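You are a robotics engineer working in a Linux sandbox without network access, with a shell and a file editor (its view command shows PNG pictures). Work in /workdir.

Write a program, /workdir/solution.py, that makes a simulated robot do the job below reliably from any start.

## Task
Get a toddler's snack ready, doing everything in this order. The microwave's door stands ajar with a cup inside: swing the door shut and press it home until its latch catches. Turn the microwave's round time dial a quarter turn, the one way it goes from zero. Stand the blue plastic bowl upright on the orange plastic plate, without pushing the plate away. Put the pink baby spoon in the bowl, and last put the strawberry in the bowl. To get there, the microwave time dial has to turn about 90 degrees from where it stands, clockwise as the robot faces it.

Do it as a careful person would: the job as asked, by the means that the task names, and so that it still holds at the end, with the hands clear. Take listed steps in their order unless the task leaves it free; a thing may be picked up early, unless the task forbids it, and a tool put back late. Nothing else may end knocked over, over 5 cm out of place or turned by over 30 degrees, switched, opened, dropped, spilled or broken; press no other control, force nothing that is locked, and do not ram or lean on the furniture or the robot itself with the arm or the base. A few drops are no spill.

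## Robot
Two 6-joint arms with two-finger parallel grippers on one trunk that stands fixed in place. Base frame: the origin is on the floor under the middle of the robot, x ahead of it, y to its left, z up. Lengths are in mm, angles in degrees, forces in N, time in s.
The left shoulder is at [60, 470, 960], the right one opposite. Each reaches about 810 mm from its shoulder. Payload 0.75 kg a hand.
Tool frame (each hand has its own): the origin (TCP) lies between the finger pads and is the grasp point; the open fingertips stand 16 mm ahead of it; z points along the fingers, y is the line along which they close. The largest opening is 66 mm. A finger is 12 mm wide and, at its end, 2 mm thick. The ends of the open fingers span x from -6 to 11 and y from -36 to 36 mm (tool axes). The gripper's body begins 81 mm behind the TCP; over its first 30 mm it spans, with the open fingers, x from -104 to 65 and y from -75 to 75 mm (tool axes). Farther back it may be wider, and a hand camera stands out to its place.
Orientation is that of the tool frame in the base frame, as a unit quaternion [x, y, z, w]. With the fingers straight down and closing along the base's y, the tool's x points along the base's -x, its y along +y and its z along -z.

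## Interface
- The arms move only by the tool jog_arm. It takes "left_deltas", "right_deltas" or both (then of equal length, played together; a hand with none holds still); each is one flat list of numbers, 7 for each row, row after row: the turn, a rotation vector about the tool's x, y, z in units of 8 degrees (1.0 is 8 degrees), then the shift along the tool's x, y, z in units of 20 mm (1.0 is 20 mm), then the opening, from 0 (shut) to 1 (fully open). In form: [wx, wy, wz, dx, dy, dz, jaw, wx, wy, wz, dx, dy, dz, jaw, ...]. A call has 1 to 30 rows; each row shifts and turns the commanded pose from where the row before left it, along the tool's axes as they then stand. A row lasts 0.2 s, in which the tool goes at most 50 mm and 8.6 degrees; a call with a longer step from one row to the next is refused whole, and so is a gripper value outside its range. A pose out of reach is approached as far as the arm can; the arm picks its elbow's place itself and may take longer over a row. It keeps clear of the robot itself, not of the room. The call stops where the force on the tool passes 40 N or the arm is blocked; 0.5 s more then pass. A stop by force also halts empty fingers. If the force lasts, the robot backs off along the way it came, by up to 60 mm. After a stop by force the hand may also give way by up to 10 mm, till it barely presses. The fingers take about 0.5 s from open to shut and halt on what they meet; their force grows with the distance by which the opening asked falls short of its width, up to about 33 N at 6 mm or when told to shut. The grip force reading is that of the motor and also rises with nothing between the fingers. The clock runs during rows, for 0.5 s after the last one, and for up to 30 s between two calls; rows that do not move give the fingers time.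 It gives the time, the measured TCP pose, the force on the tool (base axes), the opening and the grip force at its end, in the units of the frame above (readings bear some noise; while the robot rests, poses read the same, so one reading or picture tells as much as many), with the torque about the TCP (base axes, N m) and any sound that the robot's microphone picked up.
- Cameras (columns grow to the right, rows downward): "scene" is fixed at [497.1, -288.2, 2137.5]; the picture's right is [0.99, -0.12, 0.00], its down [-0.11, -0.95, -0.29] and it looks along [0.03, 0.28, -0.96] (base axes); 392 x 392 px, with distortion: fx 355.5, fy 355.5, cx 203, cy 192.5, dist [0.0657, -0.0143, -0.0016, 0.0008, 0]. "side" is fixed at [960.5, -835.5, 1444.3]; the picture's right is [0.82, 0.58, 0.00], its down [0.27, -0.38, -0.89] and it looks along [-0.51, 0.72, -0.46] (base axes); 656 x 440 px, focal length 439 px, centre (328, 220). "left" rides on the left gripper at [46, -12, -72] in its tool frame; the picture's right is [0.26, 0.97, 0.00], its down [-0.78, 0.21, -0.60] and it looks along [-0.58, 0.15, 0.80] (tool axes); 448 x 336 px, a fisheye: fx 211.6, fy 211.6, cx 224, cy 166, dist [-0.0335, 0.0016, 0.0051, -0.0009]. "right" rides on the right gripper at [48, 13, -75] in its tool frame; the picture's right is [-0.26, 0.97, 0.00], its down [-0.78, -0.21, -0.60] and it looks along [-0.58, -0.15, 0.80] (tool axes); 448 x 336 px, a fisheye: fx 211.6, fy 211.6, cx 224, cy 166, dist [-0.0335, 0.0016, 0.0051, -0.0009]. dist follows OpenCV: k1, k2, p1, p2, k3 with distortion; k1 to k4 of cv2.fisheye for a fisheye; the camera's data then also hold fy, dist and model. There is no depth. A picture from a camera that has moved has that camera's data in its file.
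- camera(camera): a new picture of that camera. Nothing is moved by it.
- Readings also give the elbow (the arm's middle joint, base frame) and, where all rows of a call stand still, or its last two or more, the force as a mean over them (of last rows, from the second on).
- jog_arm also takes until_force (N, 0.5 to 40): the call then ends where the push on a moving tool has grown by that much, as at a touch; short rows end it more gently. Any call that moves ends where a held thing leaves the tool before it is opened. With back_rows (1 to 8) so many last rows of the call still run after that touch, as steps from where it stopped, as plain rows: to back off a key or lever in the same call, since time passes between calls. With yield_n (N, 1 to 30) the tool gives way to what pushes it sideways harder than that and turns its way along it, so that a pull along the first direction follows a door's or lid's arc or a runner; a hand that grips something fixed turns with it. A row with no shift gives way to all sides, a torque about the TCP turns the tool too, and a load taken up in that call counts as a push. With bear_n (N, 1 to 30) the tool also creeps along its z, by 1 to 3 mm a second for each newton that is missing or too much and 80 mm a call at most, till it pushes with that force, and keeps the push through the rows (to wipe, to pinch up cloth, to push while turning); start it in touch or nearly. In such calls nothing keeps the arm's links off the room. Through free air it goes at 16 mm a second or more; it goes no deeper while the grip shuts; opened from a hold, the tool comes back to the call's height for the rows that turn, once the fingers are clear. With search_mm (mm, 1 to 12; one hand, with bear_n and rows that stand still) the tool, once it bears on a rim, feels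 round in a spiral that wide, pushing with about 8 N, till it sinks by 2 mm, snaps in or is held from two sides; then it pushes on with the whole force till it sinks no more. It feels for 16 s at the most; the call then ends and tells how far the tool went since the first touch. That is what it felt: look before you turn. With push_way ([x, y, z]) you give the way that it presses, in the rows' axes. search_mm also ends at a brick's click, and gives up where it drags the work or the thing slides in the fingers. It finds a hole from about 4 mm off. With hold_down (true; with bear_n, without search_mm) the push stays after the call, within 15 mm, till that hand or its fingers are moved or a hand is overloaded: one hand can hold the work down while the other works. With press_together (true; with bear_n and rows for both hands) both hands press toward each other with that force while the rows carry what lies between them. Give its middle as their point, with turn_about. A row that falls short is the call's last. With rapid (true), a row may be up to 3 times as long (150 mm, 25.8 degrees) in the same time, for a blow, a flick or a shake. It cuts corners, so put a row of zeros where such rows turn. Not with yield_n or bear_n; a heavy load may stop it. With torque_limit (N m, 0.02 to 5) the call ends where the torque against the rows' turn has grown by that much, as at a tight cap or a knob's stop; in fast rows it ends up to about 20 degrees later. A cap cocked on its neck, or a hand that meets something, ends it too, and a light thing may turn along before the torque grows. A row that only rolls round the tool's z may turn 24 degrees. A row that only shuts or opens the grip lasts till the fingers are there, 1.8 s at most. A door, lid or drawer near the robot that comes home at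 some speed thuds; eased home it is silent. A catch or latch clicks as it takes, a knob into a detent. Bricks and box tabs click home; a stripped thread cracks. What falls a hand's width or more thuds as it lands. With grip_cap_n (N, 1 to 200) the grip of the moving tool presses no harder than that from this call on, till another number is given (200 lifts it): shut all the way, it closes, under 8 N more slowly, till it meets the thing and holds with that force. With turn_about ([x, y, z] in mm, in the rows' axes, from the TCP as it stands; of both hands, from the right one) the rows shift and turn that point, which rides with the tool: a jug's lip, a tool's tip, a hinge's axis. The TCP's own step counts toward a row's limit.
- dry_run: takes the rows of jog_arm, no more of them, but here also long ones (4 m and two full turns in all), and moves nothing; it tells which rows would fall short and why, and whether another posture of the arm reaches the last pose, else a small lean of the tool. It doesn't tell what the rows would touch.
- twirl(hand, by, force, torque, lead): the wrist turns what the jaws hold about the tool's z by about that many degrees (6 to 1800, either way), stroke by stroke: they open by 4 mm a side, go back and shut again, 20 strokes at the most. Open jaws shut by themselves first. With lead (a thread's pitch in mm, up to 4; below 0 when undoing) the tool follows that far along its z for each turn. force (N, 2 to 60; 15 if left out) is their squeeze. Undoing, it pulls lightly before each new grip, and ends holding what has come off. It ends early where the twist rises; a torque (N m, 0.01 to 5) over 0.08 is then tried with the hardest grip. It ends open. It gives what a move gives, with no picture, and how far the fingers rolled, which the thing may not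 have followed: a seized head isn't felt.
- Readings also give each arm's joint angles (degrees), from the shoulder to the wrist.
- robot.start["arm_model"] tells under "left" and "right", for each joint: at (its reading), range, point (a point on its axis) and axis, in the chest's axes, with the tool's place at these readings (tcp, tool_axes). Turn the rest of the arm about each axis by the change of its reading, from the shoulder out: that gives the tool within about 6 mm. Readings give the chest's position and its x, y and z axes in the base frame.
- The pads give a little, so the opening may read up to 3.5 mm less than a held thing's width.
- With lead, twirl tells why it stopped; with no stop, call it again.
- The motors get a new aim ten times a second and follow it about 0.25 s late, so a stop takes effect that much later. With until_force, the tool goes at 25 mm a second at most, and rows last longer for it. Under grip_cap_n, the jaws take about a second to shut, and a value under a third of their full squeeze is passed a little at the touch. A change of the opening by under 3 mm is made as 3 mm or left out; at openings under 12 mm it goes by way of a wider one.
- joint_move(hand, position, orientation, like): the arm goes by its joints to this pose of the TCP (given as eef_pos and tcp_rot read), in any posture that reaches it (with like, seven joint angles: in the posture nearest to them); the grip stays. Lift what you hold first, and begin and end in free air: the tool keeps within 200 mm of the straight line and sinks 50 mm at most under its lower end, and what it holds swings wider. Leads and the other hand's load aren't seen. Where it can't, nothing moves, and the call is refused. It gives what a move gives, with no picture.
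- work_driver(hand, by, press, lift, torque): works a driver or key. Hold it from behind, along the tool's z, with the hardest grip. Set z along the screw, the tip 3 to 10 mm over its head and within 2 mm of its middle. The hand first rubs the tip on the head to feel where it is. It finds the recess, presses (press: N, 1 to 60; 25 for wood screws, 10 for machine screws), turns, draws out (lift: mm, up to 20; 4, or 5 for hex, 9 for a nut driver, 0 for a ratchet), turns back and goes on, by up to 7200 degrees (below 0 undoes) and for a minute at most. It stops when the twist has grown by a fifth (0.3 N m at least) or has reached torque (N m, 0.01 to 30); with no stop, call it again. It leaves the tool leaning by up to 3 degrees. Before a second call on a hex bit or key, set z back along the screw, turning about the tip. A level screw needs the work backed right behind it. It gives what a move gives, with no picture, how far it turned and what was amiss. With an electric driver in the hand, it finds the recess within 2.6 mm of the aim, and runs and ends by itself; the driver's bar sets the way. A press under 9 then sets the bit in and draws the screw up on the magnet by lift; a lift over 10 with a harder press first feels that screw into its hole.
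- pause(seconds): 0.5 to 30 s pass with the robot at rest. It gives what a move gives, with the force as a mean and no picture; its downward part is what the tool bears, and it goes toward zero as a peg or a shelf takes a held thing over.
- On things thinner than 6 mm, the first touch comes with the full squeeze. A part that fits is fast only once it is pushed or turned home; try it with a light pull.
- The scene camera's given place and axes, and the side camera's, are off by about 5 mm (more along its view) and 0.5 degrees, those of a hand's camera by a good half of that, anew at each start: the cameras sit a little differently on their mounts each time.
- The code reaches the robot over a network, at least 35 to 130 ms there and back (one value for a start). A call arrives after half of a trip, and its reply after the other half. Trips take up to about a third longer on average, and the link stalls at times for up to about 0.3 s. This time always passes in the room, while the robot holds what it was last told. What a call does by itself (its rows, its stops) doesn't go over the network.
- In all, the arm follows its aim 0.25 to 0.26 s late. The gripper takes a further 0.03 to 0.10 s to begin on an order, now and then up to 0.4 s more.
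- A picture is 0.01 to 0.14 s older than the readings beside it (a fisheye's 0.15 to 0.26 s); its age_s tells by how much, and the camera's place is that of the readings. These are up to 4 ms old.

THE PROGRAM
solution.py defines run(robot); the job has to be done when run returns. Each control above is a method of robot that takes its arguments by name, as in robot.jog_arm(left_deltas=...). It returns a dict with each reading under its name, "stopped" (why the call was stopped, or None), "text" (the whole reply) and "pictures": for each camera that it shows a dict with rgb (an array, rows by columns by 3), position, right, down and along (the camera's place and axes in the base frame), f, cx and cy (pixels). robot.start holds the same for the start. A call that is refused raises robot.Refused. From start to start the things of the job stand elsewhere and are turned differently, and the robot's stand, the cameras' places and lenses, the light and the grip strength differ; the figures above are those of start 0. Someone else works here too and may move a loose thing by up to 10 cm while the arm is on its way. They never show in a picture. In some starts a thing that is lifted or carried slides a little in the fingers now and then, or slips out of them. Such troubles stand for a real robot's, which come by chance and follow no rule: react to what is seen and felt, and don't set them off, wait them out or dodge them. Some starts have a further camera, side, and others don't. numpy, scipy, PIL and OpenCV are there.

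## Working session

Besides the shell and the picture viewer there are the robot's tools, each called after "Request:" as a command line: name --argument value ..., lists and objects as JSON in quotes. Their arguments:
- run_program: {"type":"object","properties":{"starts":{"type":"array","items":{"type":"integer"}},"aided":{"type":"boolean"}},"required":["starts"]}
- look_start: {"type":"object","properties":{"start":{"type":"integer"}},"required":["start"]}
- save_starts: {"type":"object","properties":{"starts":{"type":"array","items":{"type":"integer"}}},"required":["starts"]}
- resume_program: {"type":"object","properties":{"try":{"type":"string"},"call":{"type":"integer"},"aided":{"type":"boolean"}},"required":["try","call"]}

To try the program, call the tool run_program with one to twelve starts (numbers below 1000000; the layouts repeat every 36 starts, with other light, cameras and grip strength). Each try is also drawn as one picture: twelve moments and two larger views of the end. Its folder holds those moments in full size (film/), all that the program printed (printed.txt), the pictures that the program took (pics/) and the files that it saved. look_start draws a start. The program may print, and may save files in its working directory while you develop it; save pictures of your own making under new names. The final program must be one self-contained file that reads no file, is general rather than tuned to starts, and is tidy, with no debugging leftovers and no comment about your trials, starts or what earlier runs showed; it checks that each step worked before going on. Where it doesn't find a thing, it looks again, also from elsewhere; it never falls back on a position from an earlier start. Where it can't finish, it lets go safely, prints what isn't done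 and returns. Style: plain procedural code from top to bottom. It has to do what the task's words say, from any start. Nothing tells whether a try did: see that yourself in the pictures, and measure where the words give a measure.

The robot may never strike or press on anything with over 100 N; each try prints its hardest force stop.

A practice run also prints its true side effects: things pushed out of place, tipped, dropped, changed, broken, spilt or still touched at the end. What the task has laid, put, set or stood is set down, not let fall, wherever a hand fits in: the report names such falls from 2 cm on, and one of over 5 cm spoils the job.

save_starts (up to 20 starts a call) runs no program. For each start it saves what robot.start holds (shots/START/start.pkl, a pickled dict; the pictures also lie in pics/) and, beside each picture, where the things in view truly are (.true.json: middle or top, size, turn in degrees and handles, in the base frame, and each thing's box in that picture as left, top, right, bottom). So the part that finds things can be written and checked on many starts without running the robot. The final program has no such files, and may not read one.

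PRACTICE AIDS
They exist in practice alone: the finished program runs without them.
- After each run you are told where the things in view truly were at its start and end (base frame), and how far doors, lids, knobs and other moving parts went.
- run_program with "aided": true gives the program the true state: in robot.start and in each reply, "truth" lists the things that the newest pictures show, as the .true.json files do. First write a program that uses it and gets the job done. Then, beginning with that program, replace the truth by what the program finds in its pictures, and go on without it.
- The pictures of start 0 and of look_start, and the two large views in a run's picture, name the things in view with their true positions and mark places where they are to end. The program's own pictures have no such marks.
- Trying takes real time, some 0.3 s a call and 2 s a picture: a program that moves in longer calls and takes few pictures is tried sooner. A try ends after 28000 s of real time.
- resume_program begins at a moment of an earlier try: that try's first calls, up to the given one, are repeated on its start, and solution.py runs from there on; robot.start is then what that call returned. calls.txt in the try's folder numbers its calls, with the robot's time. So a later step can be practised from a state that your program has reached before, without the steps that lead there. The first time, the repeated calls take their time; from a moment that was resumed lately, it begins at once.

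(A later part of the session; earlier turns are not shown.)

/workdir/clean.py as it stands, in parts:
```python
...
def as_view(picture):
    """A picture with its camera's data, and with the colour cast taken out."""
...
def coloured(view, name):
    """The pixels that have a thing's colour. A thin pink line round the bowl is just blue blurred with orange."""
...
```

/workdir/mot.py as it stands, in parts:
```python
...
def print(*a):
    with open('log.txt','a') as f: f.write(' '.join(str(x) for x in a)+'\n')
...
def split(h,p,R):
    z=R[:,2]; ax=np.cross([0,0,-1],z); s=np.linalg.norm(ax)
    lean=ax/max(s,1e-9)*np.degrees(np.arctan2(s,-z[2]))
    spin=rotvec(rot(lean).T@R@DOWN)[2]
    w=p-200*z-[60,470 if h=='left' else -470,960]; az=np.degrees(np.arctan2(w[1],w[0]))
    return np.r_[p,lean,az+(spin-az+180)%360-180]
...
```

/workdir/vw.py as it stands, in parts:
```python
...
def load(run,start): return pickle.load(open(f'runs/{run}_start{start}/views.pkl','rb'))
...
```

Request:
run_program --starts '[545708,430797,404267,300876,379717,740762,365463,372016,222294,470192,411657,557279]'

```text
start 545708: the program ran to its end; ended at 312 s after 226 calls; force stops 1, the hardest at 62 N; side effects: none; picture: runs/026_start545708/film.png
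truly, at the start (base frame, mm): microwave door middle [618.0, 306.0, 1067.0], turned to 30.0 degrees (shut 0.0, open 88.0); microwave time dial middle [698.0, 49.0, 1033.0], turned to 0.0 degrees (shut 0.0, open 240.0); plastic bowl middle [680.0, -414.0, 938.0], turned 82.0 degrees; plastic plate middle [591.0, -224.0, 926.0], turned 86.0 degrees; baby spoon middle [495.0, -400.0, 919.0], turned -137.0 degrees; plastic bowl top [680.0, -414.0, 920.0], turned 82.0 degrees; strawberry middle [540.0, 30.0, 931.0], turned -90.0 degrees; corner cupboard middle door middle [497.0, 729.0, 1112.0], turned to 0.0 degrees (shut 0.0, open 100.0)
truly, at the end (base frame, mm): microwave door middle [717.0, 284.0, 1067.0], turned to 0.0 degrees (shut 0.0, open 88.0); microwave time dial middle [698.0, 49.0, 1033.0], turned to 89.3 degrees (shut 0.0, open 240.0); plastic bowl middle [590.0, -230.0, 944.0], turned 93.0 degrees; plastic plate middle [591.0, -224.0, 926.0], turned 86.0 degrees; baby spoon middle [618.0, -213.0, 958.0], turned 113.0 degrees; plastic bowl top [590.0, -230.0, 926.0], turned 93.0 degrees; strawberry middle [593.0, -250.0, 942.0], turned -166.0 degrees; corner cupboard middle door middle [497.0, 729.0, 1112.0], turned to 0.0 degrees (shut 0.0, open 100.0)
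truly, parts that move: microwave door turns from 0 (shut) to 88 (open) degrees: 30 at the start, 0 to 30 on the way, 0 at the end; microwave time dial turns from 0 (shut) to 240 (open) degrees: 0 at the start, 0 to 89.3 on the way, 89.3 at the end; corner cupboard middle door turns from 0 (shut) to 100 (open) degrees: 0 at the start, 0 to 0 on the way, 0 at the end; microwave 1 minute key slides from 0 (shut) to 2 (open) mm: -0 at the start, -0 to -0 on the way, -0 at the end; microwave 4 minute key slides from 0 (shut) to 2 (open) mm: -0 at the start, -0 to -0 on the way, -0 at the end; microwave 2 minute key slides from 0 (shut) to 2 (open) mm: -0 at the start, -0 to -0 on the way, -0 at the end; microwave 5 minute key slides from 0 (shut) to 2 (open) mm: -0 at the start, -0 to -0 on the way, -0 at the end; microwave 3 minute key slides from 0 (shut) to 2 (open) mm: -0 at the start, -0 to -0 on the way, -0 at the end
The snack is ready.

start 430797: the program ran to its end; ended at 406 s after 302 calls; force stops 0; side effects: none; picture: runs/026_start430797/film.png
truly, at the start (base frame, mm): microwave door middle [617.0, 556.0, 1067.0], turned to 30.0 degrees (shut 0.0, open 88.0); microwave time dial middle [698.0, 300.0, 1033.0], turned to 0.0 degrees (shut 0.0, open 240.0); plastic bowl middle [570.0, -100.0, 938.0], turned -90.0 degrees; plastic plate middle [545.0, 97.0, 926.0], turned -106.0 degrees; baby spoon middle [537.0, -364.0, 919.0], turned -101.0 degrees; plastic bowl top [570.0, -100.0, 920.0], turned -90.0 degrees; strawberry middle [540.0, 280.0, 931.0], turned -90.0 degrees; corner cupboard middle door middle [497.0, 979.0, 1112.0], turned to 0.0 degrees (shut 0.0, open 100.0)
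truly, at the end (base frame, mm): microwave door middle [717.0, 534.0, 1067.0], turned to 0.0 degrees (shut 0.0, open 88.0); microwave time dial middle [698.0, 300.0, 1033.0], turned to 90.2 degrees (shut 0.0, open 240.0); plastic bowl middle [554.0, 100.0, 944.0], turned -73.0 degrees; plastic plate middle [547.0, 96.0, 926.0], turned -106.0 degrees; baby spoon middle [527.0, 113.0, 959.0], turned -112.0 degrees; plastic bowl top [554.0, 100.0, 926.0], turned -73.0 degrees; strawberry middle [582.0, 104.0, 945.0], turned -80.0 degrees
truly, parts that move: microwave door turns from 0 (shut) to 88 (open) degrees: 30 at the start, 0 to 30 on the way, 0 at the end; microwave time dial turns from 0 (shut) to 240 (open) degrees: 0 at the start, 0 to 90.2 on the way, 90.2 at the end; corner cupboard middle door turns from 0 (shut) to 100 (open) degrees: 0 at the start, 0 to 0 on the way, 0 at the end; microwave 3 minute key slides from 0 (shut) to 2 (open) mm: -0 at the start, -0 to -0 on the way, -0 at the end; microwave 1 minute key slides from 0 (shut) to 2 (open) mm: -0 at the start, -0 to -0 on the way, -0 at the end; microwave start key slides from 0 (shut) to 2 (open) mm: -0 at the start, -0 to -0 on the way, -0 at the end; microwave stop key slides from 0 (shut) to 2 (open) mm: -0 at the start, -0 to -0 on the way, -0 at the end; microwave 6 minute key slides from 0 (shut) to 2 (open) mm: -0 at the start, -0 to -0 on the way, -0 at the end
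The snack is ready.

start 404267: the program ran to its end; ended at 281 s after 211 calls; force stops 5, the hardest at 40 N; side effects: none; picture: runs/026_start404267/film.png
truly, at the start (base frame, mm): microwave door middle [617.0, 456.0, 1067.0], turned to 30.0 degrees (shut 0.0, open 88.0); microwave time dial middle [698.0, 200.0, 1033.0], turned to 0.0 degrees (shut 0.0, open 240.0); plastic bowl middle [560.0, -179.0, 938.0], turned -13.0 degrees; plastic plate middle [570.0, 40.0, 926.0], turned -7.0 degrees; baby spoon middle [667.0, -376.0, 919.0], turned -101.0 degrees; plastic bowl top [560.0, -179.0, 920.0], turned -13.0 degrees; strawberry middle [540.0, 180.0, 931.0], turned -90.0 degrees; corner cupboard middle door middle [497.0, 879.0, 1112.0], turned to 0.0 degrees (shut 0.0, open 100.0)
truly, at the end (base frame, mm): microwave door middle [717.0, 434.0, 1067.0], turned to 0.0 degrees (shut 0.0, open 88.0); microwave time dial middle [698.0, 200.0, 1033.0], turned to 90.0 degrees (shut 0.0, open 240.0); plastic bowl middle [573.0, 27.0, 944.0], turned -37.0 degrees; plastic plate middle [571.0, 38.0, 926.0], turned -9.0 degrees; baby spoon middle [551.0, 4.0, 958.0], turned -52.0 degrees; plastic bowl top [573.0, 27.0, 926.0], turned -37.0 degrees; strawberry middle [562.0, 42.0, 942.0], turned -108.0 degrees
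truly, parts that move: microwave door turns from 0 (shut) to 88 (open) degrees: 30 at the start, 0 to 30 on the way, 0 at the end; microwave time dial turns from 0 (shut) to 240 (open) degrees: 0 at the start, 0 to 90 on the way, 90 at the end; corner cupboard middle door turns from 0 (shut) to 100 (open) degrees: 0 at the start, 0 to 0 on the way, 0 at the end; microwave 3 minute key slides from 0 (shut) to 2 (open) mm: -0 at the start, -0 to -0 on the way, -0 at the end; microwave 6 minute key slides from 0 (shut) to 2 (open) mm: -0 at the start, -0 to -0 on the way, -0 at the end; microwave 2 minute key slides from 0 (shut) to 2 (open) mm: -0 at the start, -0 to -0 on the way, -0 at the end; microwave 5 minute key slides from 0 (shut) to 2 (open) mm: -0 at the start, -0 to -0 on the way, -0 at the end; microwave 1 minute key slides from 0 (shut) to 2 (open) mm: -0 at the start, -0 to -0 on the way, -0 at the end
The snack is ready.

start 300876: the program ran to its end; ended at 260 s after 184 calls; force stops 0; side effects: none; picture: runs/026_start300876/film.png
truly, at the start (base frame, mm): microwave door middle [617.0, 456.0, 1067.0], turned to 30.0 degrees (shut 0.0, open 88.0); microwave time dial middle [698.0, 200.0, 1033.0], turned to 0.0 degrees (shut 0.0, open 240.0); plastic bowl middle [556.0, -267.0, 938.0], turned 85.0 degrees; plastic plate middle [574.0, 31.0, 926.0], turned 89.0 degrees; baby spoon middle [582.0, -412.0, 919.0], turned -67.0 degrees; plastic bowl top [556.0, -267.0, 920.0], turned 85.0 degrees; strawberry middle [540.0, 180.0, 931.0], turned -90.0 degrees; corner cupboard middle door middle [497.0, 879.0, 1112.0], turned to 0.0 degrees (shut 0.0, open 100.0)
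truly, at the end (base frame, mm): microwave door middle [717.0, 434.0, 1067.0], turned to 0.0 degrees (shut 0.0, open 88.0); microwave time dial middle [698.0, 200.0, 1033.0], turned to 89.0 degrees (shut 0.0, open 240.0); plastic bowl middle [575.0, 31.0, 944.0], turned 83.0 degrees; plastic plate middle [574.0, 31.0, 926.0], turned 89.0 degrees; baby spoon middle [557.0, 6.0, 958.0], turned -41.0 degrees; plastic bowl top [575.0, 31.0, 926.0], turned 83.0 degrees; strawberry middle [555.0, 44.0, 944.0], turned -107.0 degrees
truly, parts that move: microwave door turns from 0 (shut) to 88 (open) degrees: 30 at the start, 0 to 30 on the way, 0 at the end; microwave time dial turns from 0 (shut) to 240 (open) degrees: 0 at the start, 0 to 89 on the way, 89 at the end; corner cupboard middle door turns from 0 (shut) to 100 (open) degrees: 0 at the start, 0 to 0 on the way, 0 at the end; microwave 3 minute key slides from 0 (shut) to 2 (open) mm: -0 at the start, -0 to -0 on the way, -0 at the end; microwave 6 minute key slides from 0 (shut) to 2 (open) mm: -0 at the start, -0 to -0 on the way, -0 at the end; microwave 2 minute key slides from 0 (shut) to 2 (open) mm: -0 at the start, -0 to -0 on the way, -0 at the end; microwave 5 minute key slides from 0 (shut) to 2 (open) mm: -0 at the start, -0 to -0 on the way, -0 at the end; microwave 1 minute key slides from 0 (shut) to 2 (open) mm: -0 at the start, -0 to -0 on the way, -0 at the end
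The snack is ready.

start 379717: the program ran to its end; ended at 388 s after 292 calls; force stops 0; side effects: none; picture: runs/026_start379717/film.png
truly, at the start (base frame, mm): microwave door middle [617.0, 556.0, 1067.0], turned to 30.0 degrees (shut 0.0, open 88.0); microwave time dial middle [698.0, 300.0, 1033.0], turned to 0.0 degrees (shut 0.0, open 240.0); plastic bowl middle [585.0, -102.0, 938.0], turned 81.0 degrees; plastic plate middle [589.0, 110.0, 926.0], turned 167.0 degrees; baby spoon middle [519.0, -371.0, 919.0], turned -159.0 degrees; plastic bowl top [585.0, -102.0, 920.0], turned 81.0 degrees; strawberry middle [540.0, 280.0, 931.0], turned -90.0 degrees; corner cupboard middle door middle [497.0, 979.0, 1112.0], turned to 0.0 degrees (shut 0.0, open 100.0)
truly, at the end (base frame, mm): microwave door middle [717.0, 534.0, 1067.0], turned to 0.0 degrees (shut 0.0, open 88.0); microwave time dial middle [698.0, 300.0, 1033.0], turned to 90.0 degrees (shut 0.0, open 240.0); plastic bowl middle [597.0, 115.0, 944.0], turned 113.0 degrees; plastic plate middle [589.0, 110.0, 926.0], turned 167.0 degrees; baby spoon middle [564.0, 125.0, 959.0], turned -122.0 degrees; plastic bowl top [597.0, 115.0, 926.0], turned 113.0 degrees; strawberry middle [617.0, 119.0, 942.0], turned -120.0 degrees
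truly, parts that move: microwave door turns from 0 (shut) to 88 (open) degrees: 30 at the start, 0 to 30 on the way, 0 at the end; microwave time dial turns from 0 (shut) to 240 (open) degrees: 0 at the start, 0 to 90 on the way, 90 at the end; corner cupboard middle door turns from 0 (shut) to 100 (open) degrees: 0 at the start, 0 to 0 on the way, 0 at the end; microwave start key slides from 0 (shut) to 2 (open) mm: -0 at the start, -0 to -0 on the way, -0 at the end; microwave stop key slides from 0 (shut) to 2 (open) mm: -0 at the start, -0 to -0 on the way, -0 at the end; microwave 3 minute key slides from 0 (shut) to 2 (open) mm: -0 at the start, -0 to -0 on the way, -0 at the end; microwave 6 minute key slides from 0 (shut) to 2 (open) mm: -0 at the start, -0 to -0 on the way, -0 at the end; microwave 2 minute key slides from 0 (shut) to 2 (open) mm: -0 at the start, -0 to -0 on the way, -0 at the end
The snack is ready.

start 740762: the program ran to its end; ended at 261 s after 193 calls; force stops 0; side effects: none; picture: runs/026_start740762/film.png
truly, at the start (base frame, mm): microwave door middle [617.0, 456.0, 1067.0], turned to 30.0 degrees (shut 0.0, open 88.0); microwave time dial middle [698.0, 200.0, 1033.0], turned to 0.0 degrees (shut 0.0, open 240.0); plastic bowl middle [651.0, -223.0, 938.0], turned 14.0 degrees; plastic plate middle [524.0, -6.0, 926.0], turned -180.0 degrees; baby spoon middle [476.0, -406.0, 919.0], turned -6.0 degrees; plastic bowl top [651.0, -223.0, 920.0], turned 14.0 degrees; strawberry middle [540.0, 180.0, 931.0], turned -90.0 degrees; corner cupboard middle door middle [497.0, 879.0, 1112.0], turned to 0.0 degrees (shut 0.0, open 100.0)
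truly, at the end (base frame, mm): microwave door middle [717.0, 434.0, 1067.0], turned to 0.0 degrees (shut 0.0, open 88.0); microwave time dial middle [698.0, 200.0, 1033.0], turned to 89.5 degrees (shut 0.0, open 240.0); plastic bowl middle [509.0, -18.0, 944.0], turned 45.0 degrees; plastic plate middle [519.0, -11.0, 926.0], turned -180.0 degrees; baby spoon middle [527.0, 8.0, 959.0], turned 140.0 degrees; plastic bowl top [509.0, -18.0, 926.0], turned 45.0 degrees; strawberry middle [507.0, -42.0, 944.0], turned -164.0 degrees
truly, parts that move: microwave door turns from 0 (shut) to 88 (open) degrees: 30 at the start, 0 to 30 on the way, 0 at the end; microwave time dial turns from 0 (shut) to 240 (open) degrees: 0 at the start, 0 to 89.5 on the way, 89.5 at the end; corner cupboard middle door turns from 0 (shut) to 100 (open) degrees: 0 at the start, 0 to 0 on the way, 0 at the end; microwave 3 minute key slides from 0 (shut) to 2 (open) mm: -0 at the start, -0 to -0 on the way, -0 at the end; microwave 6 minute key slides from 0 (shut) to 2 (open) mm: -0 at the start, -0 to -0 on the way, -0 at the end; microwave 2 minute key slides from 0 (shut) to 2 (open) mm: -0 at the start, -0 to -0 on the way, -0 at the end; microwave 5 minute key slides from 0 (shut) to 2 (open) mm: -0 at the start, -0 to -0 on the way, -0 at the end; microwave 1 minute key slides from 0 (shut) to 2 (open) mm: -0 at the start, -0 to -0 on the way, -0 at the end
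The snack is ready.

start 365463: the program ran to its end; ended at 276 s after 197 calls; force stops 0; side effects: none; picture: runs/026_start365463/film.png
truly, at the start (base frame, mm): microwave door middle [617.0, 456.0, 1067.0], turned to 30.0 degrees (shut 0.0, open 88.0); microwave time dial middle [698.0, 200.0, 1033.0], turned to 0.0 degrees (shut 0.0, open 240.0); plastic bowl middle [675.0, -197.0, 938.0], turned -5.0 degrees; plastic plate middle [565.0, 27.0, 926.0], turned 23.0 degrees; baby spoon middle [606.0, -385.0, 919.0], turned 85.0 degrees; plastic bowl top [675.0, -197.0, 920.0], turned -5.0 degrees; strawberry middle [540.0, 180.0, 931.0], turned -90.0 degrees; corner cupboard middle door middle [497.0, 879.0, 1112.0], turned to 0.0 degrees (shut 0.0, open 100.0)
truly, at the end (base frame, mm): microwave door middle [717.0, 434.0, 1067.0], turned to 0.0 degrees (shut 0.0, open 88.0); microwave time dial middle [698.0, 200.0, 1033.0], turned to 90.6 degrees (shut 0.0, open 240.0); plastic bowl middle [561.0, 27.0, 944.0], turned -6.0 degrees; plastic plate middle [565.0, 27.0, 926.0], turned 23.0 degrees; baby spoon middle [587.0, 43.0, 958.0], turned 136.0 degrees; plastic bowl top [561.0, 27.0, 926.0], turned -6.0 degrees; strawberry middle [544.0, 36.0, 942.0], turned -90.0 degrees
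truly, parts that move: microwave door turns from 0 (shut) to 88 (open) degrees: 30 at the start, 0 to 30 on the way, 0 at the end; microwave time dial turns from 0 (shut) to 240 (open) degrees: 0 at the start, 0 to 90.6 on the way, 90.6 at the end; corner cupboard middle door turns from 0 (shut) to 100 (open) degrees: 0 at the start, 0 to 0 on the way, 0 at the end; microwave 3 minute key slides from 0 (shut) to 2 (open) mm: -0 at the start, -0 to -0 on the way, -0 at the end; microwave 6 minute key slides from 0 (shut) to 2 (open) mm: -0 at the start, -0 to -0 on the way, -0 at the end; microwave 2 minute key slides from 0 (shut) to 2 (open) mm: -0 at the start, -0 to -0 on the way, -0 at the end; microwave 5 minute key slides from 0 (shut) to 2 (open) mm: -0 at the start, -0 to -0 on the way, -0 at the end; microwave 1 minute key slides from 0 (shut) to 2 (open) mm: -0 at the start, -0 to -0 on the way, -0 at the end
The snack is ready.

start 372016: the program ran to its end; ended at 265 s after 195 calls; force stops 0; side effects: none; picture: runs/026_start372016/film.png
truly, at the start (base frame, mm): microwave door middle [617.0, 456.0, 1067.0], turned to 30.0 degrees (shut 0.0, open 88.0); microwave time dial middle [698.0, 200.0, 1033.0], turned to 0.0 degrees (shut 0.0, open 240.0); plastic bowl middle [598.0, -178.0, 938.0], turned 159.0 degrees; plastic plate middle [558.0, 11.0, 926.0], turned -175.0 degrees; baby spoon middle [553.0, -351.0, 919.0], turned 34.0 degrees; plastic bowl top [598.0, -178.0, 920.0], turned 159.0 degrees; strawberry middle [540.0, 180.0, 931.0], turned -90.0 degrees; corner cupboard middle door middle [497.0, 879.0, 1112.0], turned to 0.0 degrees (shut 0.0, open 100.0)
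truly, at the end (base frame, mm): microwave door middle [717.0, 434.0, 1067.0], turned to 0.0 degrees (shut 0.0, open 88.0); microwave time dial middle [698.0, 200.0, 1033.0], turned to 88.7 degrees (shut 0.0, open 240.0); plastic bowl middle [551.0, 2.0, 944.0], turned -166.0 degrees; plastic plate middle [558.0, 11.0, 926.0], turned -175.0 degrees; baby spoon middle [575.0, 22.0, 958.0], turned 135.0 degrees; plastic bowl top [551.0, 2.0, 926.0], turned -166.0 degrees; strawberry middle [538.0, 18.0, 944.0], turned -106.0 degrees
truly, parts that move: microwave door turns from 0 (shut) to 88 (open) degrees: 30 at the start, 0 to 30 on the way, 0 at the end; microwave time dial turns from 0 (shut) to 240 (open) degrees: 0 at the start, 0 to 88.7 on the way, 88.7 at the end; corner cupboard middle door turns from 0 (shut) to 100 (open) degrees: 0 at the start, 0 to 0 on the way, 0 at the end; microwave 3 minute key slides from 0 (shut) to 2 (open) mm: -0 at the start, -0 to -0 on the way, -0 at the end; microwave 6 minute key slides from 0 (shut) to 2 (open) mm: -0 at the start, -0 to -0 on the way, -0 at the end; microwave 2 minute key slides from 0 (shut) to 2 (open) mm: -0 at the start, -0 to -0 on the way, -0 at the end; microwave 5 minute key slides from 0 (shut) to 2 (open) mm: -0 at the start, -0 to -0 on the way, -0 at the end; microwave 1 minute key slides from 0 (shut) to 2 (open) mm: -0 at the start, -0 to -0 on the way, -0 at the end
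The snack is ready.

start 222294: the program ran to its end; ended at 307 s after 238 calls; force stops 0; side effects: none; picture: runs/026_start222294/film.png
truly, at the start (base frame, mm): microwave door middle [617.0, 356.0, 1067.0], turned to 30.0 degrees (shut 0.0, open 88.0); microwave time dial middle [698.0, 100.0, 1033.0], turned to 0.0 degrees (shut 0.0, open 240.0); plastic bowl middle [540.0, -266.0, 938.0], turned 90.0 degrees; plastic plate middle [594.0, -84.0, 926.0], turned -80.0 degrees; baby spoon middle [648.0, -381.0, 919.0], turned 71.0 degrees; plastic bowl top [540.0, -266.0, 920.0], turned 90.0 degrees; strawberry middle [540.0, 80.0, 931.0], turned -90.0 degrees; corner cupboard middle door middle [497.0, 779.0, 1112.0], turned to 0.0 degrees (shut 0.0, open 100.0)
truly, at the end (base frame, mm): microwave door middle [717.0, 334.0, 1067.0], turned to 0.0 degrees (shut 0.0, open 88.0); microwave time dial middle [698.0, 100.0, 1033.0], turned to 90.9 degrees (shut 0.0, open 240.0); plastic bowl middle [596.0, -85.0, 944.0], turned 107.0 degrees; plastic plate middle [594.0, -84.0, 926.0], turned -80.0 degrees; baby spoon middle [625.0, -71.0, 959.0], turned 120.0 degrees; plastic bowl top [596.0, -85.0, 926.0], turned 107.0 degrees; strawberry middle [569.0, -95.0, 943.0], turned -78.0 degrees; corner cupboard middle door middle [497.0, 779.0, 1112.0], turned to 0.0 degrees (shut 0.0, open 100.0)
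truly, parts that move: microwave door turns from 0 (shut) to 88 (open) degrees: 30 at the start, 0 to 30 on the way, 0 at the end; microwave time dial turns from 0 (shut) to 240 (open) degrees: 0 at the start, 0 to 90.9 on the way, 90.9 at the end; corner cupboard middle door turns from 0 (shut) to 100 (open) degrees: 0 at the start, 0 to 0 on the way, 0 at the end; microwave 3 minute key slides from 0 (shut) to 2 (open) mm: -0 at the start, -0 to -0 on the way, -0 at the end; microwave 1 minute key slides from 0 (shut) to 2 (open) mm: -0 at the start, -0 to -0 on the way, -0 at the end; microwave 2 minute key slides from 0 (shut) to 2 (open) mm: -0 at the start, -0 to -0 on the way, -0 at the end; microwave 4 minute key slides from 0 (shut) to 2 (open) mm: -0 at the start, -0 to -0 on the way, -0 at the end; microwave 5 minute key slides from 0 (shut) to 2 (open) mm: -0 at the start, -0 to -0 on the way, -0 at the end
The snack is ready.

start 470192: the program ran to its end; ended at 329 s after 237 calls; force stops 0; side effects: none; picture: runs/026_start470192/film.png
truly, at the start (base frame, mm): microwave door middle [617.0, 556.0, 1067.0], turned to 30.0 degrees (shut 0.0, open 88.0); microwave time dial middle [698.0, 300.0, 1033.0], turned to 0.0 degrees (shut 0.0, open 240.0); plastic bowl middle [495.0, -78.0, 938.0], turned 92.0 degrees; plastic plate middle [563.0, 107.0, 926.0], turned -86.0 degrees; baby spoon middle [518.0, -249.0, 919.0], turned 116.0 degrees; plastic bowl top [495.0, -78.0, 920.0], turned 92.0 degrees; strawberry middle [540.0, 280.0, 931.0], turned -90.0 degrees; corner cupboard middle door middle [497.0, 979.0, 1112.0], turned to 0.0 degrees (shut 0.0, open 100.0)
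truly, at the end (base frame, mm): microwave door middle [717.0, 534.0, 1067.0], turned to 0.0 degrees (shut 0.0, open 88.0); microwave time dial middle [698.0, 300.0, 1033.0], turned to 89.9 degrees (shut 0.0, open 240.0); plastic bowl middle [566.0, 112.0, 944.0], turned 106.0 degrees; plastic plate middle [564.0, 107.0, 926.0], turned -86.0 degrees; baby spoon middle [538.0, 87.0, 960.0], turned -54.0 degrees; plastic bowl top [566.0, 112.0, 926.0], turned 106.0 degrees; strawberry middle [586.0, 128.0, 944.0], turned -75.0 degrees
truly, parts that move: microwave door turns from 0 (shut) to 88 (open) degrees: 30 at the start, 0 to 30 on the way, 0 at the end; microwave time dial turns from 0 (shut) to 240 (open) degrees: 0 at the start, 0 to 89.9 on the way, 89.9 at the end; corner cupboard middle door turns from 0 (shut) to 100 (open) degrees: 0 at the start, 0 to 0 on the way, 0 at the end; microwave 3 minute key slides from 0 (shut) to 2 (open) mm: -0 at the start, -0 to -0 on the way, -0 at the end; microwave 6 minute key slides from 0 (shut) to 2 (open) mm: -0 at the start, -0 to -0 on the way, -0 at the end; microwave 2 minute key slides from 0 (shut) to 2 (open) mm: -0 at the start, -0 to -0 on the way, -0 at the end; microwave 5 minute key slides from 0 (shut) to 2 (open) mm: -0 at the start, -0 to -0 on the way, -0 at the end; microwave 1 minute key slides from 0 (shut) to 2 (open) mm: -0 at the start, -0 to -0 on the way, -0 at the end
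The snack is ready.

start 411657: the program ran to its end; ended at 437 s after 309 calls; force stops 5, the hardest at 40 N; side effects: none; picture: runs/026_start411657/film.png
truly, at the start (base frame, mm): microwave door middle [617.0, 556.0, 1067.0], turned to 30.0 degrees (shut 0.0, open 88.0); microwave time dial middle [698.0, 300.0, 1033.0], turned to 0.0 degrees (shut 0.0, open 240.0); plastic bowl middle [535.0, -142.0, 938.0], turned -110.0 degrees; plastic plate middle [557.0, 101.0, 926.0], turned 16.0 degrees; baby spoon middle [564.0, -354.0, 919.0], turned 32.0 degrees; plastic bowl top [535.0, -142.0, 920.0], turned -110.0 degrees; strawberry middle [540.0, 280.0, 931.0], turned -90.0 degrees; corner cupboard middle door middle [497.0, 979.0, 1112.0], turned to 0.0 degrees (shut 0.0, open 100.0)
truly, at the end (base frame, mm): microwave door middle [717.0, 534.0, 1067.0], turned to 0.0 degrees (shut 0.0, open 88.0); microwave time dial middle [698.0, 300.0, 1033.0], turned to 90.9 degrees (shut 0.0, open 240.0); plastic bowl middle [563.0, 103.0, 944.0], turned -85.0 degrees; plastic plate middle [557.0, 101.0, 926.0], turned 16.0 degrees; baby spoon middle [538.0, 80.0, 959.0], turned -46.0 degrees; plastic bowl top [563.0, 103.0, 926.0], turned -85.0 degrees; strawberry middle [581.0, 122.0, 947.0], turned -90.0 degrees
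truly, parts that move: microwave door turns from 0 (shut) to 88 (open) degrees: 30 at the start, 0 to 30 on the way, 0 at the end; microwave time dial turns from 0 (shut) to 240 (open) degrees: 0 at the start, 0 to 90.9 on the way, 90.9 at the end; corner cupboard middle door turns from 0 (shut) to 100 (open) degrees: 0 at the start, 0 to 0 on the way, 0 at the end; microwave 3 minute key slides from 0 (shut) to 2 (open) mm: -0 at the start, -0 to -0 on the way, -0 at the end; microwave 2 minute key slides from 0 (shut) to 2 (open) mm: -0 at the start, -0 to -0 on the way, -0 at the end; microwave 1 minute key slides from 0 (shut) to 2 (open) mm: -0 at the start, -0 to -0 on the way, -0 at the end; microwave start key slides from 0 (shut) to 2 (open) mm: -0 at the start, -0 to -0 on the way, -0 at the end; microwave stop key slides from 0 (shut) to 2 (open) mm: -0 at the start, -0 to -0 on the way, -0 at the end
The snack is ready.

start 557279: the program ran to its end; ended at 256 s after 187 calls; force stops 0; side effects: none; picture: runs/026_start557279/film.png
truly, at the start (base frame, mm): microwave door middle [617.0, 456.0, 1067.0], turned to 30.0 degrees (shut 0.0, open 88.0); microwave time dial middle [698.0, 200.0, 1033.0], turned to 0.0 degrees (shut 0.0, open 240.0); plastic bowl middle [594.0, -190.0, 938.0], turned 161.0 degrees; plastic plate middle [534.0, 40.0, 926.0], turned -167.0 degrees; baby spoon middle [575.0, -348.0, 919.0], turned -59.0 degrees; plastic bowl top [594.0, -190.0, 920.0], turned 161.0 degrees; strawberry middle [540.0, 180.0, 931.0], turned -90.0 degrees; corner cupboard middle door middle [497.0, 879.0, 1112.0], turned to 0.0 degrees (shut 0.0, open 100.0)
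truly, at the end (base frame, mm): microwave door middle [717.0, 434.0, 1067.0], turned to 0.0 degrees (shut 0.0, open 88.0); microwave time dial middle [698.0, 200.0, 1033.0], turned to 89.0 degrees (shut 0.0, open 240.0); plastic bowl middle [533.0, 39.0, 944.0], turned -154.0 degrees; plastic plate middle [534.0, 40.0, 926.0], turned -167.0 degrees; baby spoon middle [517.0, 12.0, 958.0], turned -44.0 degrees; plastic bowl top [533.0, 39.0, 926.0], turned -154.0 degrees; strawberry middle [519.0, 57.0, 944.0], turned -125.0 degrees
truly, parts that move: microwave door turns from 0 (shut) to 88 (open) degrees: 30 at the start, 0 to 30 on the way, 0 at the end; microwave time dial turns from 0 (shut) to 240 (open) degrees: 0 at the start, 0 to 89.5 on the way, 89 at the end; corner cupboard middle door turns from 0 (shut) to 100 (open) degrees: 0 at the start, 0 to 0 on the way, 0 at the end; microwave 3 minute key slides from 0 (shut) to 2 (open) mm: -0 at the start, -0 to -0 on the way, -0 at the end; microwave 2 minute key slides from 0 (shut) to 2 (open) mm: -0 at the start, -0 to -0 on the way, -0 at the end; microwave 6 minute key slides from 0 (shut) to 2 (open) mm: -0 at the start, -0 to -0 on the way, -0 at the end; microwave 5 minute key slides from 0 (shut) to 2 (open) mm: -0 at the start, -0 to -0 on the way, -0 at the end; microwave 1 minute key slides from 0 (shut) to 2 (open) mm: -0 at the start, -0 to -0 on the way, -0 at the end
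The snack is ready.
```

```bash
cd /workdir && python3 - <<'EOF'
import cv2,glob,numpy as np,json
from clean import as_view, coloured
T=[]
for d in sorted(glob.glob('runs/02[56]_*')):
    f=sorted(glob.glob(d+'/pics/*_scene.png'))[-1]; j=json.load(open(f[:-3]+'json')); im=cv2.imread(f); j['rgb']=im[...,::-1]
    m=cv2.morphologyEx(coloured(as_view(j),'bowl'),cv2.MORPH_CLOSE,np.ones((7,7))); o=cv2.dilate(cv2.morphologyEx(coloured(as_view(j),'plate'),cv2.MORPH_OPEN,np.ones((2,2))),np.ones((9,9)))
    n,lab,st,c=cv2.connectedComponentsWithStats(m); k=1+np.argmax([(o[lab==i]).sum()*(st[i,4]>300) for i in range(1,n)])
    t=cv2.resize(cv2.getRectSubPix(im,(76,76),tuple(map(float,c[k]))),(160,160),interpolation=cv2.INTER_CUBIC)
    cv2.putText(t,d.split('start')[1],(2,12),0,.42,(255,255,255),1); T.append(t)
T+=[T[0]*0]*(-len(T)%6)
cv2.imwrite('pics/ends.png',np.vstack([np.hstack(T[i:i+6]) for i in range(0,len(T),6)])); print(len(T))
EOF
md5sum solution.py; cat runs/02[56]_*/printed.txt | sort | uniq -c
```

```text
24
55db47a19db1eea19c678116ed8fdf3a  solution.py
     24 The snack is ready.
```

View /workdir/pics/ends.png

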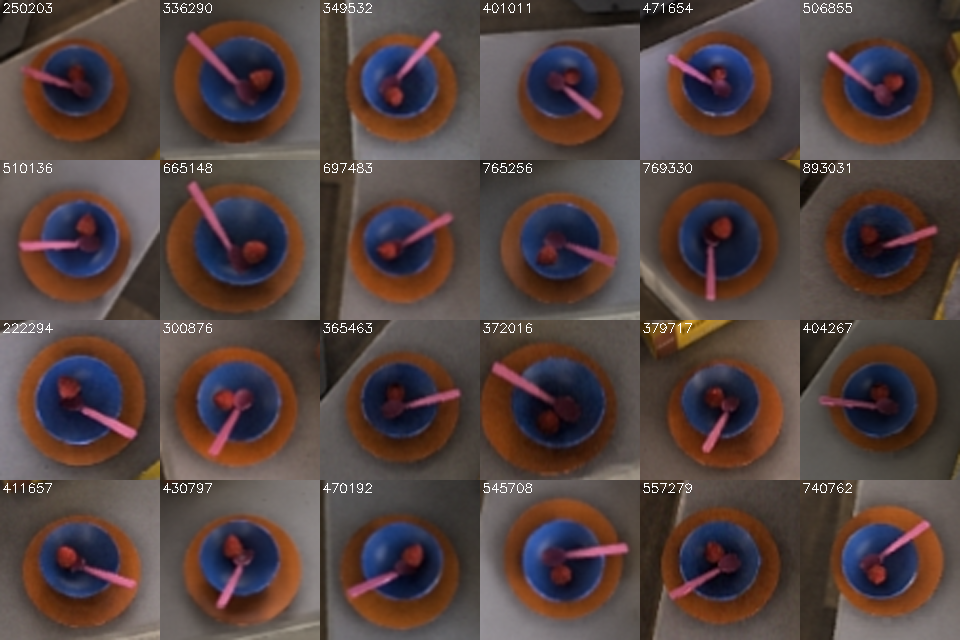

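```bash
cd /workdir; md5sum solution.py; head -100 runs/026_start545708/calls.txt | awk '{printf "%s:%.1f%s ", $1, $2-t, ($4=="camera"?"C":""); t=$2} END {print ""}'; ls runs/026_start545708/film; grep -h "!!.*stopped" runs/0{1[1-9],2}*/log.txt | grep -o "at [0-9]* N" | sort | uniq -c | sort -k3 -n | tail -8; grep "!!.*at \([5-9][0-9]\|4[5-9]\) N" runs/0{1[1-9],2}*/log.txt | cut -c1-170
```

```text
55db47a19db1eea19c678116ed8fdf3a  solution.py
1:2.8 2:3.4 3:0.1C 4:3.7 5:0.1C 6:4.4 7:1.6 8:2.4 9:2.6 10:2.2 11:1.5 12:1.8 13:1.2 14:1.1 15:1.2 16:1.2 17:1.2 18:1.1 19:1.8 20:1.6 21:2.3 22:0.9 23:2.5 24:0.0C 25:2.8 26:0.1C 27:3.0 28:1.0 29:0.9 30:1.0 31:1.4 32:1.0 33:1.1 34:0.9 35:1.0 36:1.2 37:0.9 38:1.0 39:1.0 40:1.0 41:0.9 42:2.3 43:4.7 44:2.6 45:1.0 46:1.2 47:1.1 48:1.2 49:1.0 50:1.0 51:1.2 52:3.1 53:1.0 54:1.8 55:0.1C 56:4.5 57:0.9 58:1.4 59:1.1 60:0.9 61:1.0 62:1.0 63:1.0 64:0.9 65:1.0 66:1.0 67:1.0 68:1.1 69:1.0 70:2.7 71:2.6 72:1.7 73:1.0 74:1.2 75:1.2 76:1.1 77:1.0 78:1.2 79:1.0 80:1.1 81:4.1 82:1.4 83:0.0C 84:6.1 85:0.1C 86:0.1C 87:4.3 88:0.0C 89:1.7 90:0.9 91:0.1C 92:1.4 93:0.1C 94:1.4 95:1.2 96:1.1 97:1.2 98:1.2 99:1.1 100:1.2 
00_0s.png
01_27s.png
02_51s.png
03_83s.png
04_109s.png
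05_131s.png
06_155s.png
07_187s.png
08_208s.png
09_250s.png
10_293s.png
11_312s.png
    131 at 40 N
      1 at 46 N
      1 at 47 N
runs/012_start92/log.txt:   !! 41 jog_arm [] stopped in row 2 (left hand): the force on the tool passed its limit at 47 N (the readings are from after the stop); the comm
runs/016_start119092/log.txt:   !! 51 jog_arm [] stopped in row 3 (left hand): the force on the tool passed its limit at 46 N (the readings are from after the stop); the 
```

View /workdir/runs/026_start545708/film.png

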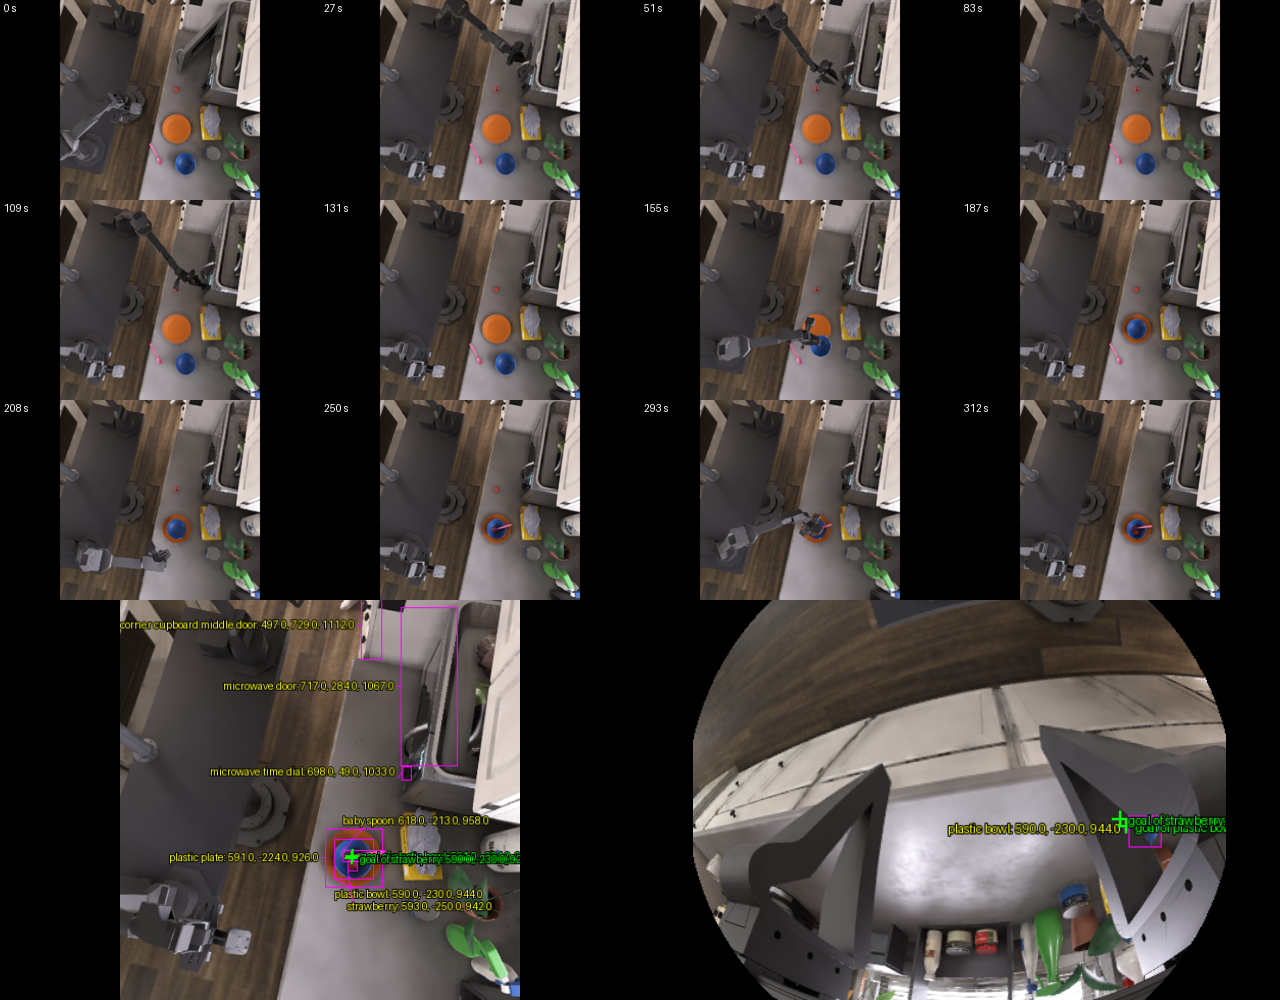

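```bash
cd /workdir && md5sum solution.py good_025.py && wc -l solution.py && ls runs | tail -30 && d=$(ls -d runs/*545708*) && ls $d && cat $d/printed.txt | head -40 && sed -n 1,70p $d/calls.txt | cut -c1-220
```

```text
55db47a19db1eea19c678116ed8fdf3a  solution.py
55db47a19db1eea19c678116ed8fdf3a  good_025.py
1149 solution.py
023_start47
024_start26
024_start3
024_start45
024_start84
024_start92
025_start250203
025_start336290
025_start349532
025_start401011
025_start471654
025_start506855
025_start510136
025_start665148
025_start697483
025_start765256
025_start769330
025_start893031
026_start222294
026_start300876
026_start365463
026_start372016
026_start379717
026_start404267
026_start411657
026_start430797
026_start470192
026_start545708
026_start557279
026_start740762
calls.txt
film
film.png
pics
printed.txt
solution.py
The snack is ready.
1 2.8 s jog_arm
2 6.2 s jog_arm
3 6.3 s camera
4 10.0 s jog_arm
5 10.1 s camera
6 14.5 s jog_arm
7 16.1 s jog_arm
8 18.5 s jog_arm
9 21.1 s jog_arm
10 23.3 s jog_arm
11 24.8 s jog_arm
12 26.6 s jog_arm
13 27.8 s jog_arm
14 28.9 s jog_arm
15 30.1 s jog_arm
16 31.3 s jog_arm
17 32.5 s jog_arm
18 33.6 s jog_arm
19 35.4 s jog_arm
20 37.0 s jog_arm
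21 39.3 s jog_arm
22 40.2 s jog_arm
23 42.7 s jog_arm
24 42.7 s camera
25 45.5 s jog_arm
26 45.6 s camera
27 48.6 s jog_arm
28 49.6 s jog_arm
29 50.5 s jog_arm
30 51.5 s jog_arm
31 52.9 s jog_arm
32 53.9 s jog_arm
33 55.0 s jog_arm
34 55.9 s jog_arm
35 56.9 s jog_arm
36 58.1 s jog_arm
37 59.0 s jog_arm
38 60.0 s jog_arm
39 61.0 s jog_arm
40 62.0 s jog_arm
41 62.9 s jog_arm
42 65.2 s jog_arm
43 69.9 s jog_arm
44 72.5 s jog_arm
45 73.5 s jog_arm
46 74.7 s jog_arm
47 75.8 s jog_arm
48 77.0 s jog_arm
49 78.0 s jog_arm
50 79.0 s jog_arm
51 80.2 s jog_arm
52 83.3 s jog_arm
53 84.3 s jog_arm
54 86.1 s jog_arm
55 86.2 s camera
56 90.7 s jog_arm
57 91.6 s jog_arm
58 93.0 s jog_arm
59 94.1 s jog_arm
60 95.0 s jog_arm
61 96.0 s jog_arm
62 97.0 s jog_arm
63 98.0 s jog_arm
64 98.9 s jog_arm
65 99.9 s jog_arm
66 100.9 s jog_arm
67 101.9 s jog_arm
68 103.0 s jog_arm
69 104.0 s jog_arm
70 106.7 s jog_arm
```

```bash
cd /workdir && grep -n "#" solution.py | head -80; grep -nE "open\(|pickle|truth|np\.load|imwrite|\.save\(|json" solution.py; python3 -m py_compile solution.py && echo compiled
```

```text
16:ARM, HAND = 606, 200                    # shoulder to wrist with a straight elbow; wrist to TCP
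17:STRETCH = 586                           # beyond this the elbow's friction reads like a collision
18:TIP = np.array([4., 0, 16])             # the middle of the fingertips, in the tool frame
23:state = {}      # the robot, its last reading, and what is known of its hands
24:place = {}      # where each thing was last seen: the middle of its foot, and its axes
27:# ---------------------------------------------------------------- moving
240:# ---------------------------------------------------------------- cameras
332:# ---------------------------------------------------------------- seeing the microwave
334:# The microwave's front, from the foot of its dial: x into it, y to the left, z up.
339:DIAL_HEIGHT, COUNTER_DEPTH = 118, 240      # how far the counter's top and its front edge lie from the dial
426:# ---------------------------------------------------------------- seeing the things
433:# The convex parts of each thing, from the middle of its foot; the spoon's head points along x.
440:# Hue, how far glare draws it back as the saturation falls, its tolerance, and the least saturation.
565:# ---------------------------------------------------------------- the microwave
681:# ---------------------------------------------------------------- planning a pick and a place
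684:JAW = {'bowl': 30, 'spoon': 32, 'strawberry': 52}           # the opening to come at a thing with
685:RELEASE = {'bowl': 26, 'spoon': 24, 'strawberry': 39}       # the opening to let go of it with
688:FLOOR = {'plate': 7, 'bowl': 5}                             # the height of the inside bottom
690:SPARE = 6                                                   # reach kept in hand where a hold isn't measured yet
691:DEAD_END = 1000                                             # the cost of a spot from which there is no way on
692:# The heights of the round things' tops at distances from their middles, with some room round their sides.
898:# ---------------------------------------------------------------- finding the things
970:# ---------------------------------------------------------------- picking and placing
1033:        reach(hand, p - 3 * UP, R, step=4)          # the handle juts out over the counter's edge
1123:# ---------------------------------------------------------------- the job
compiled
```

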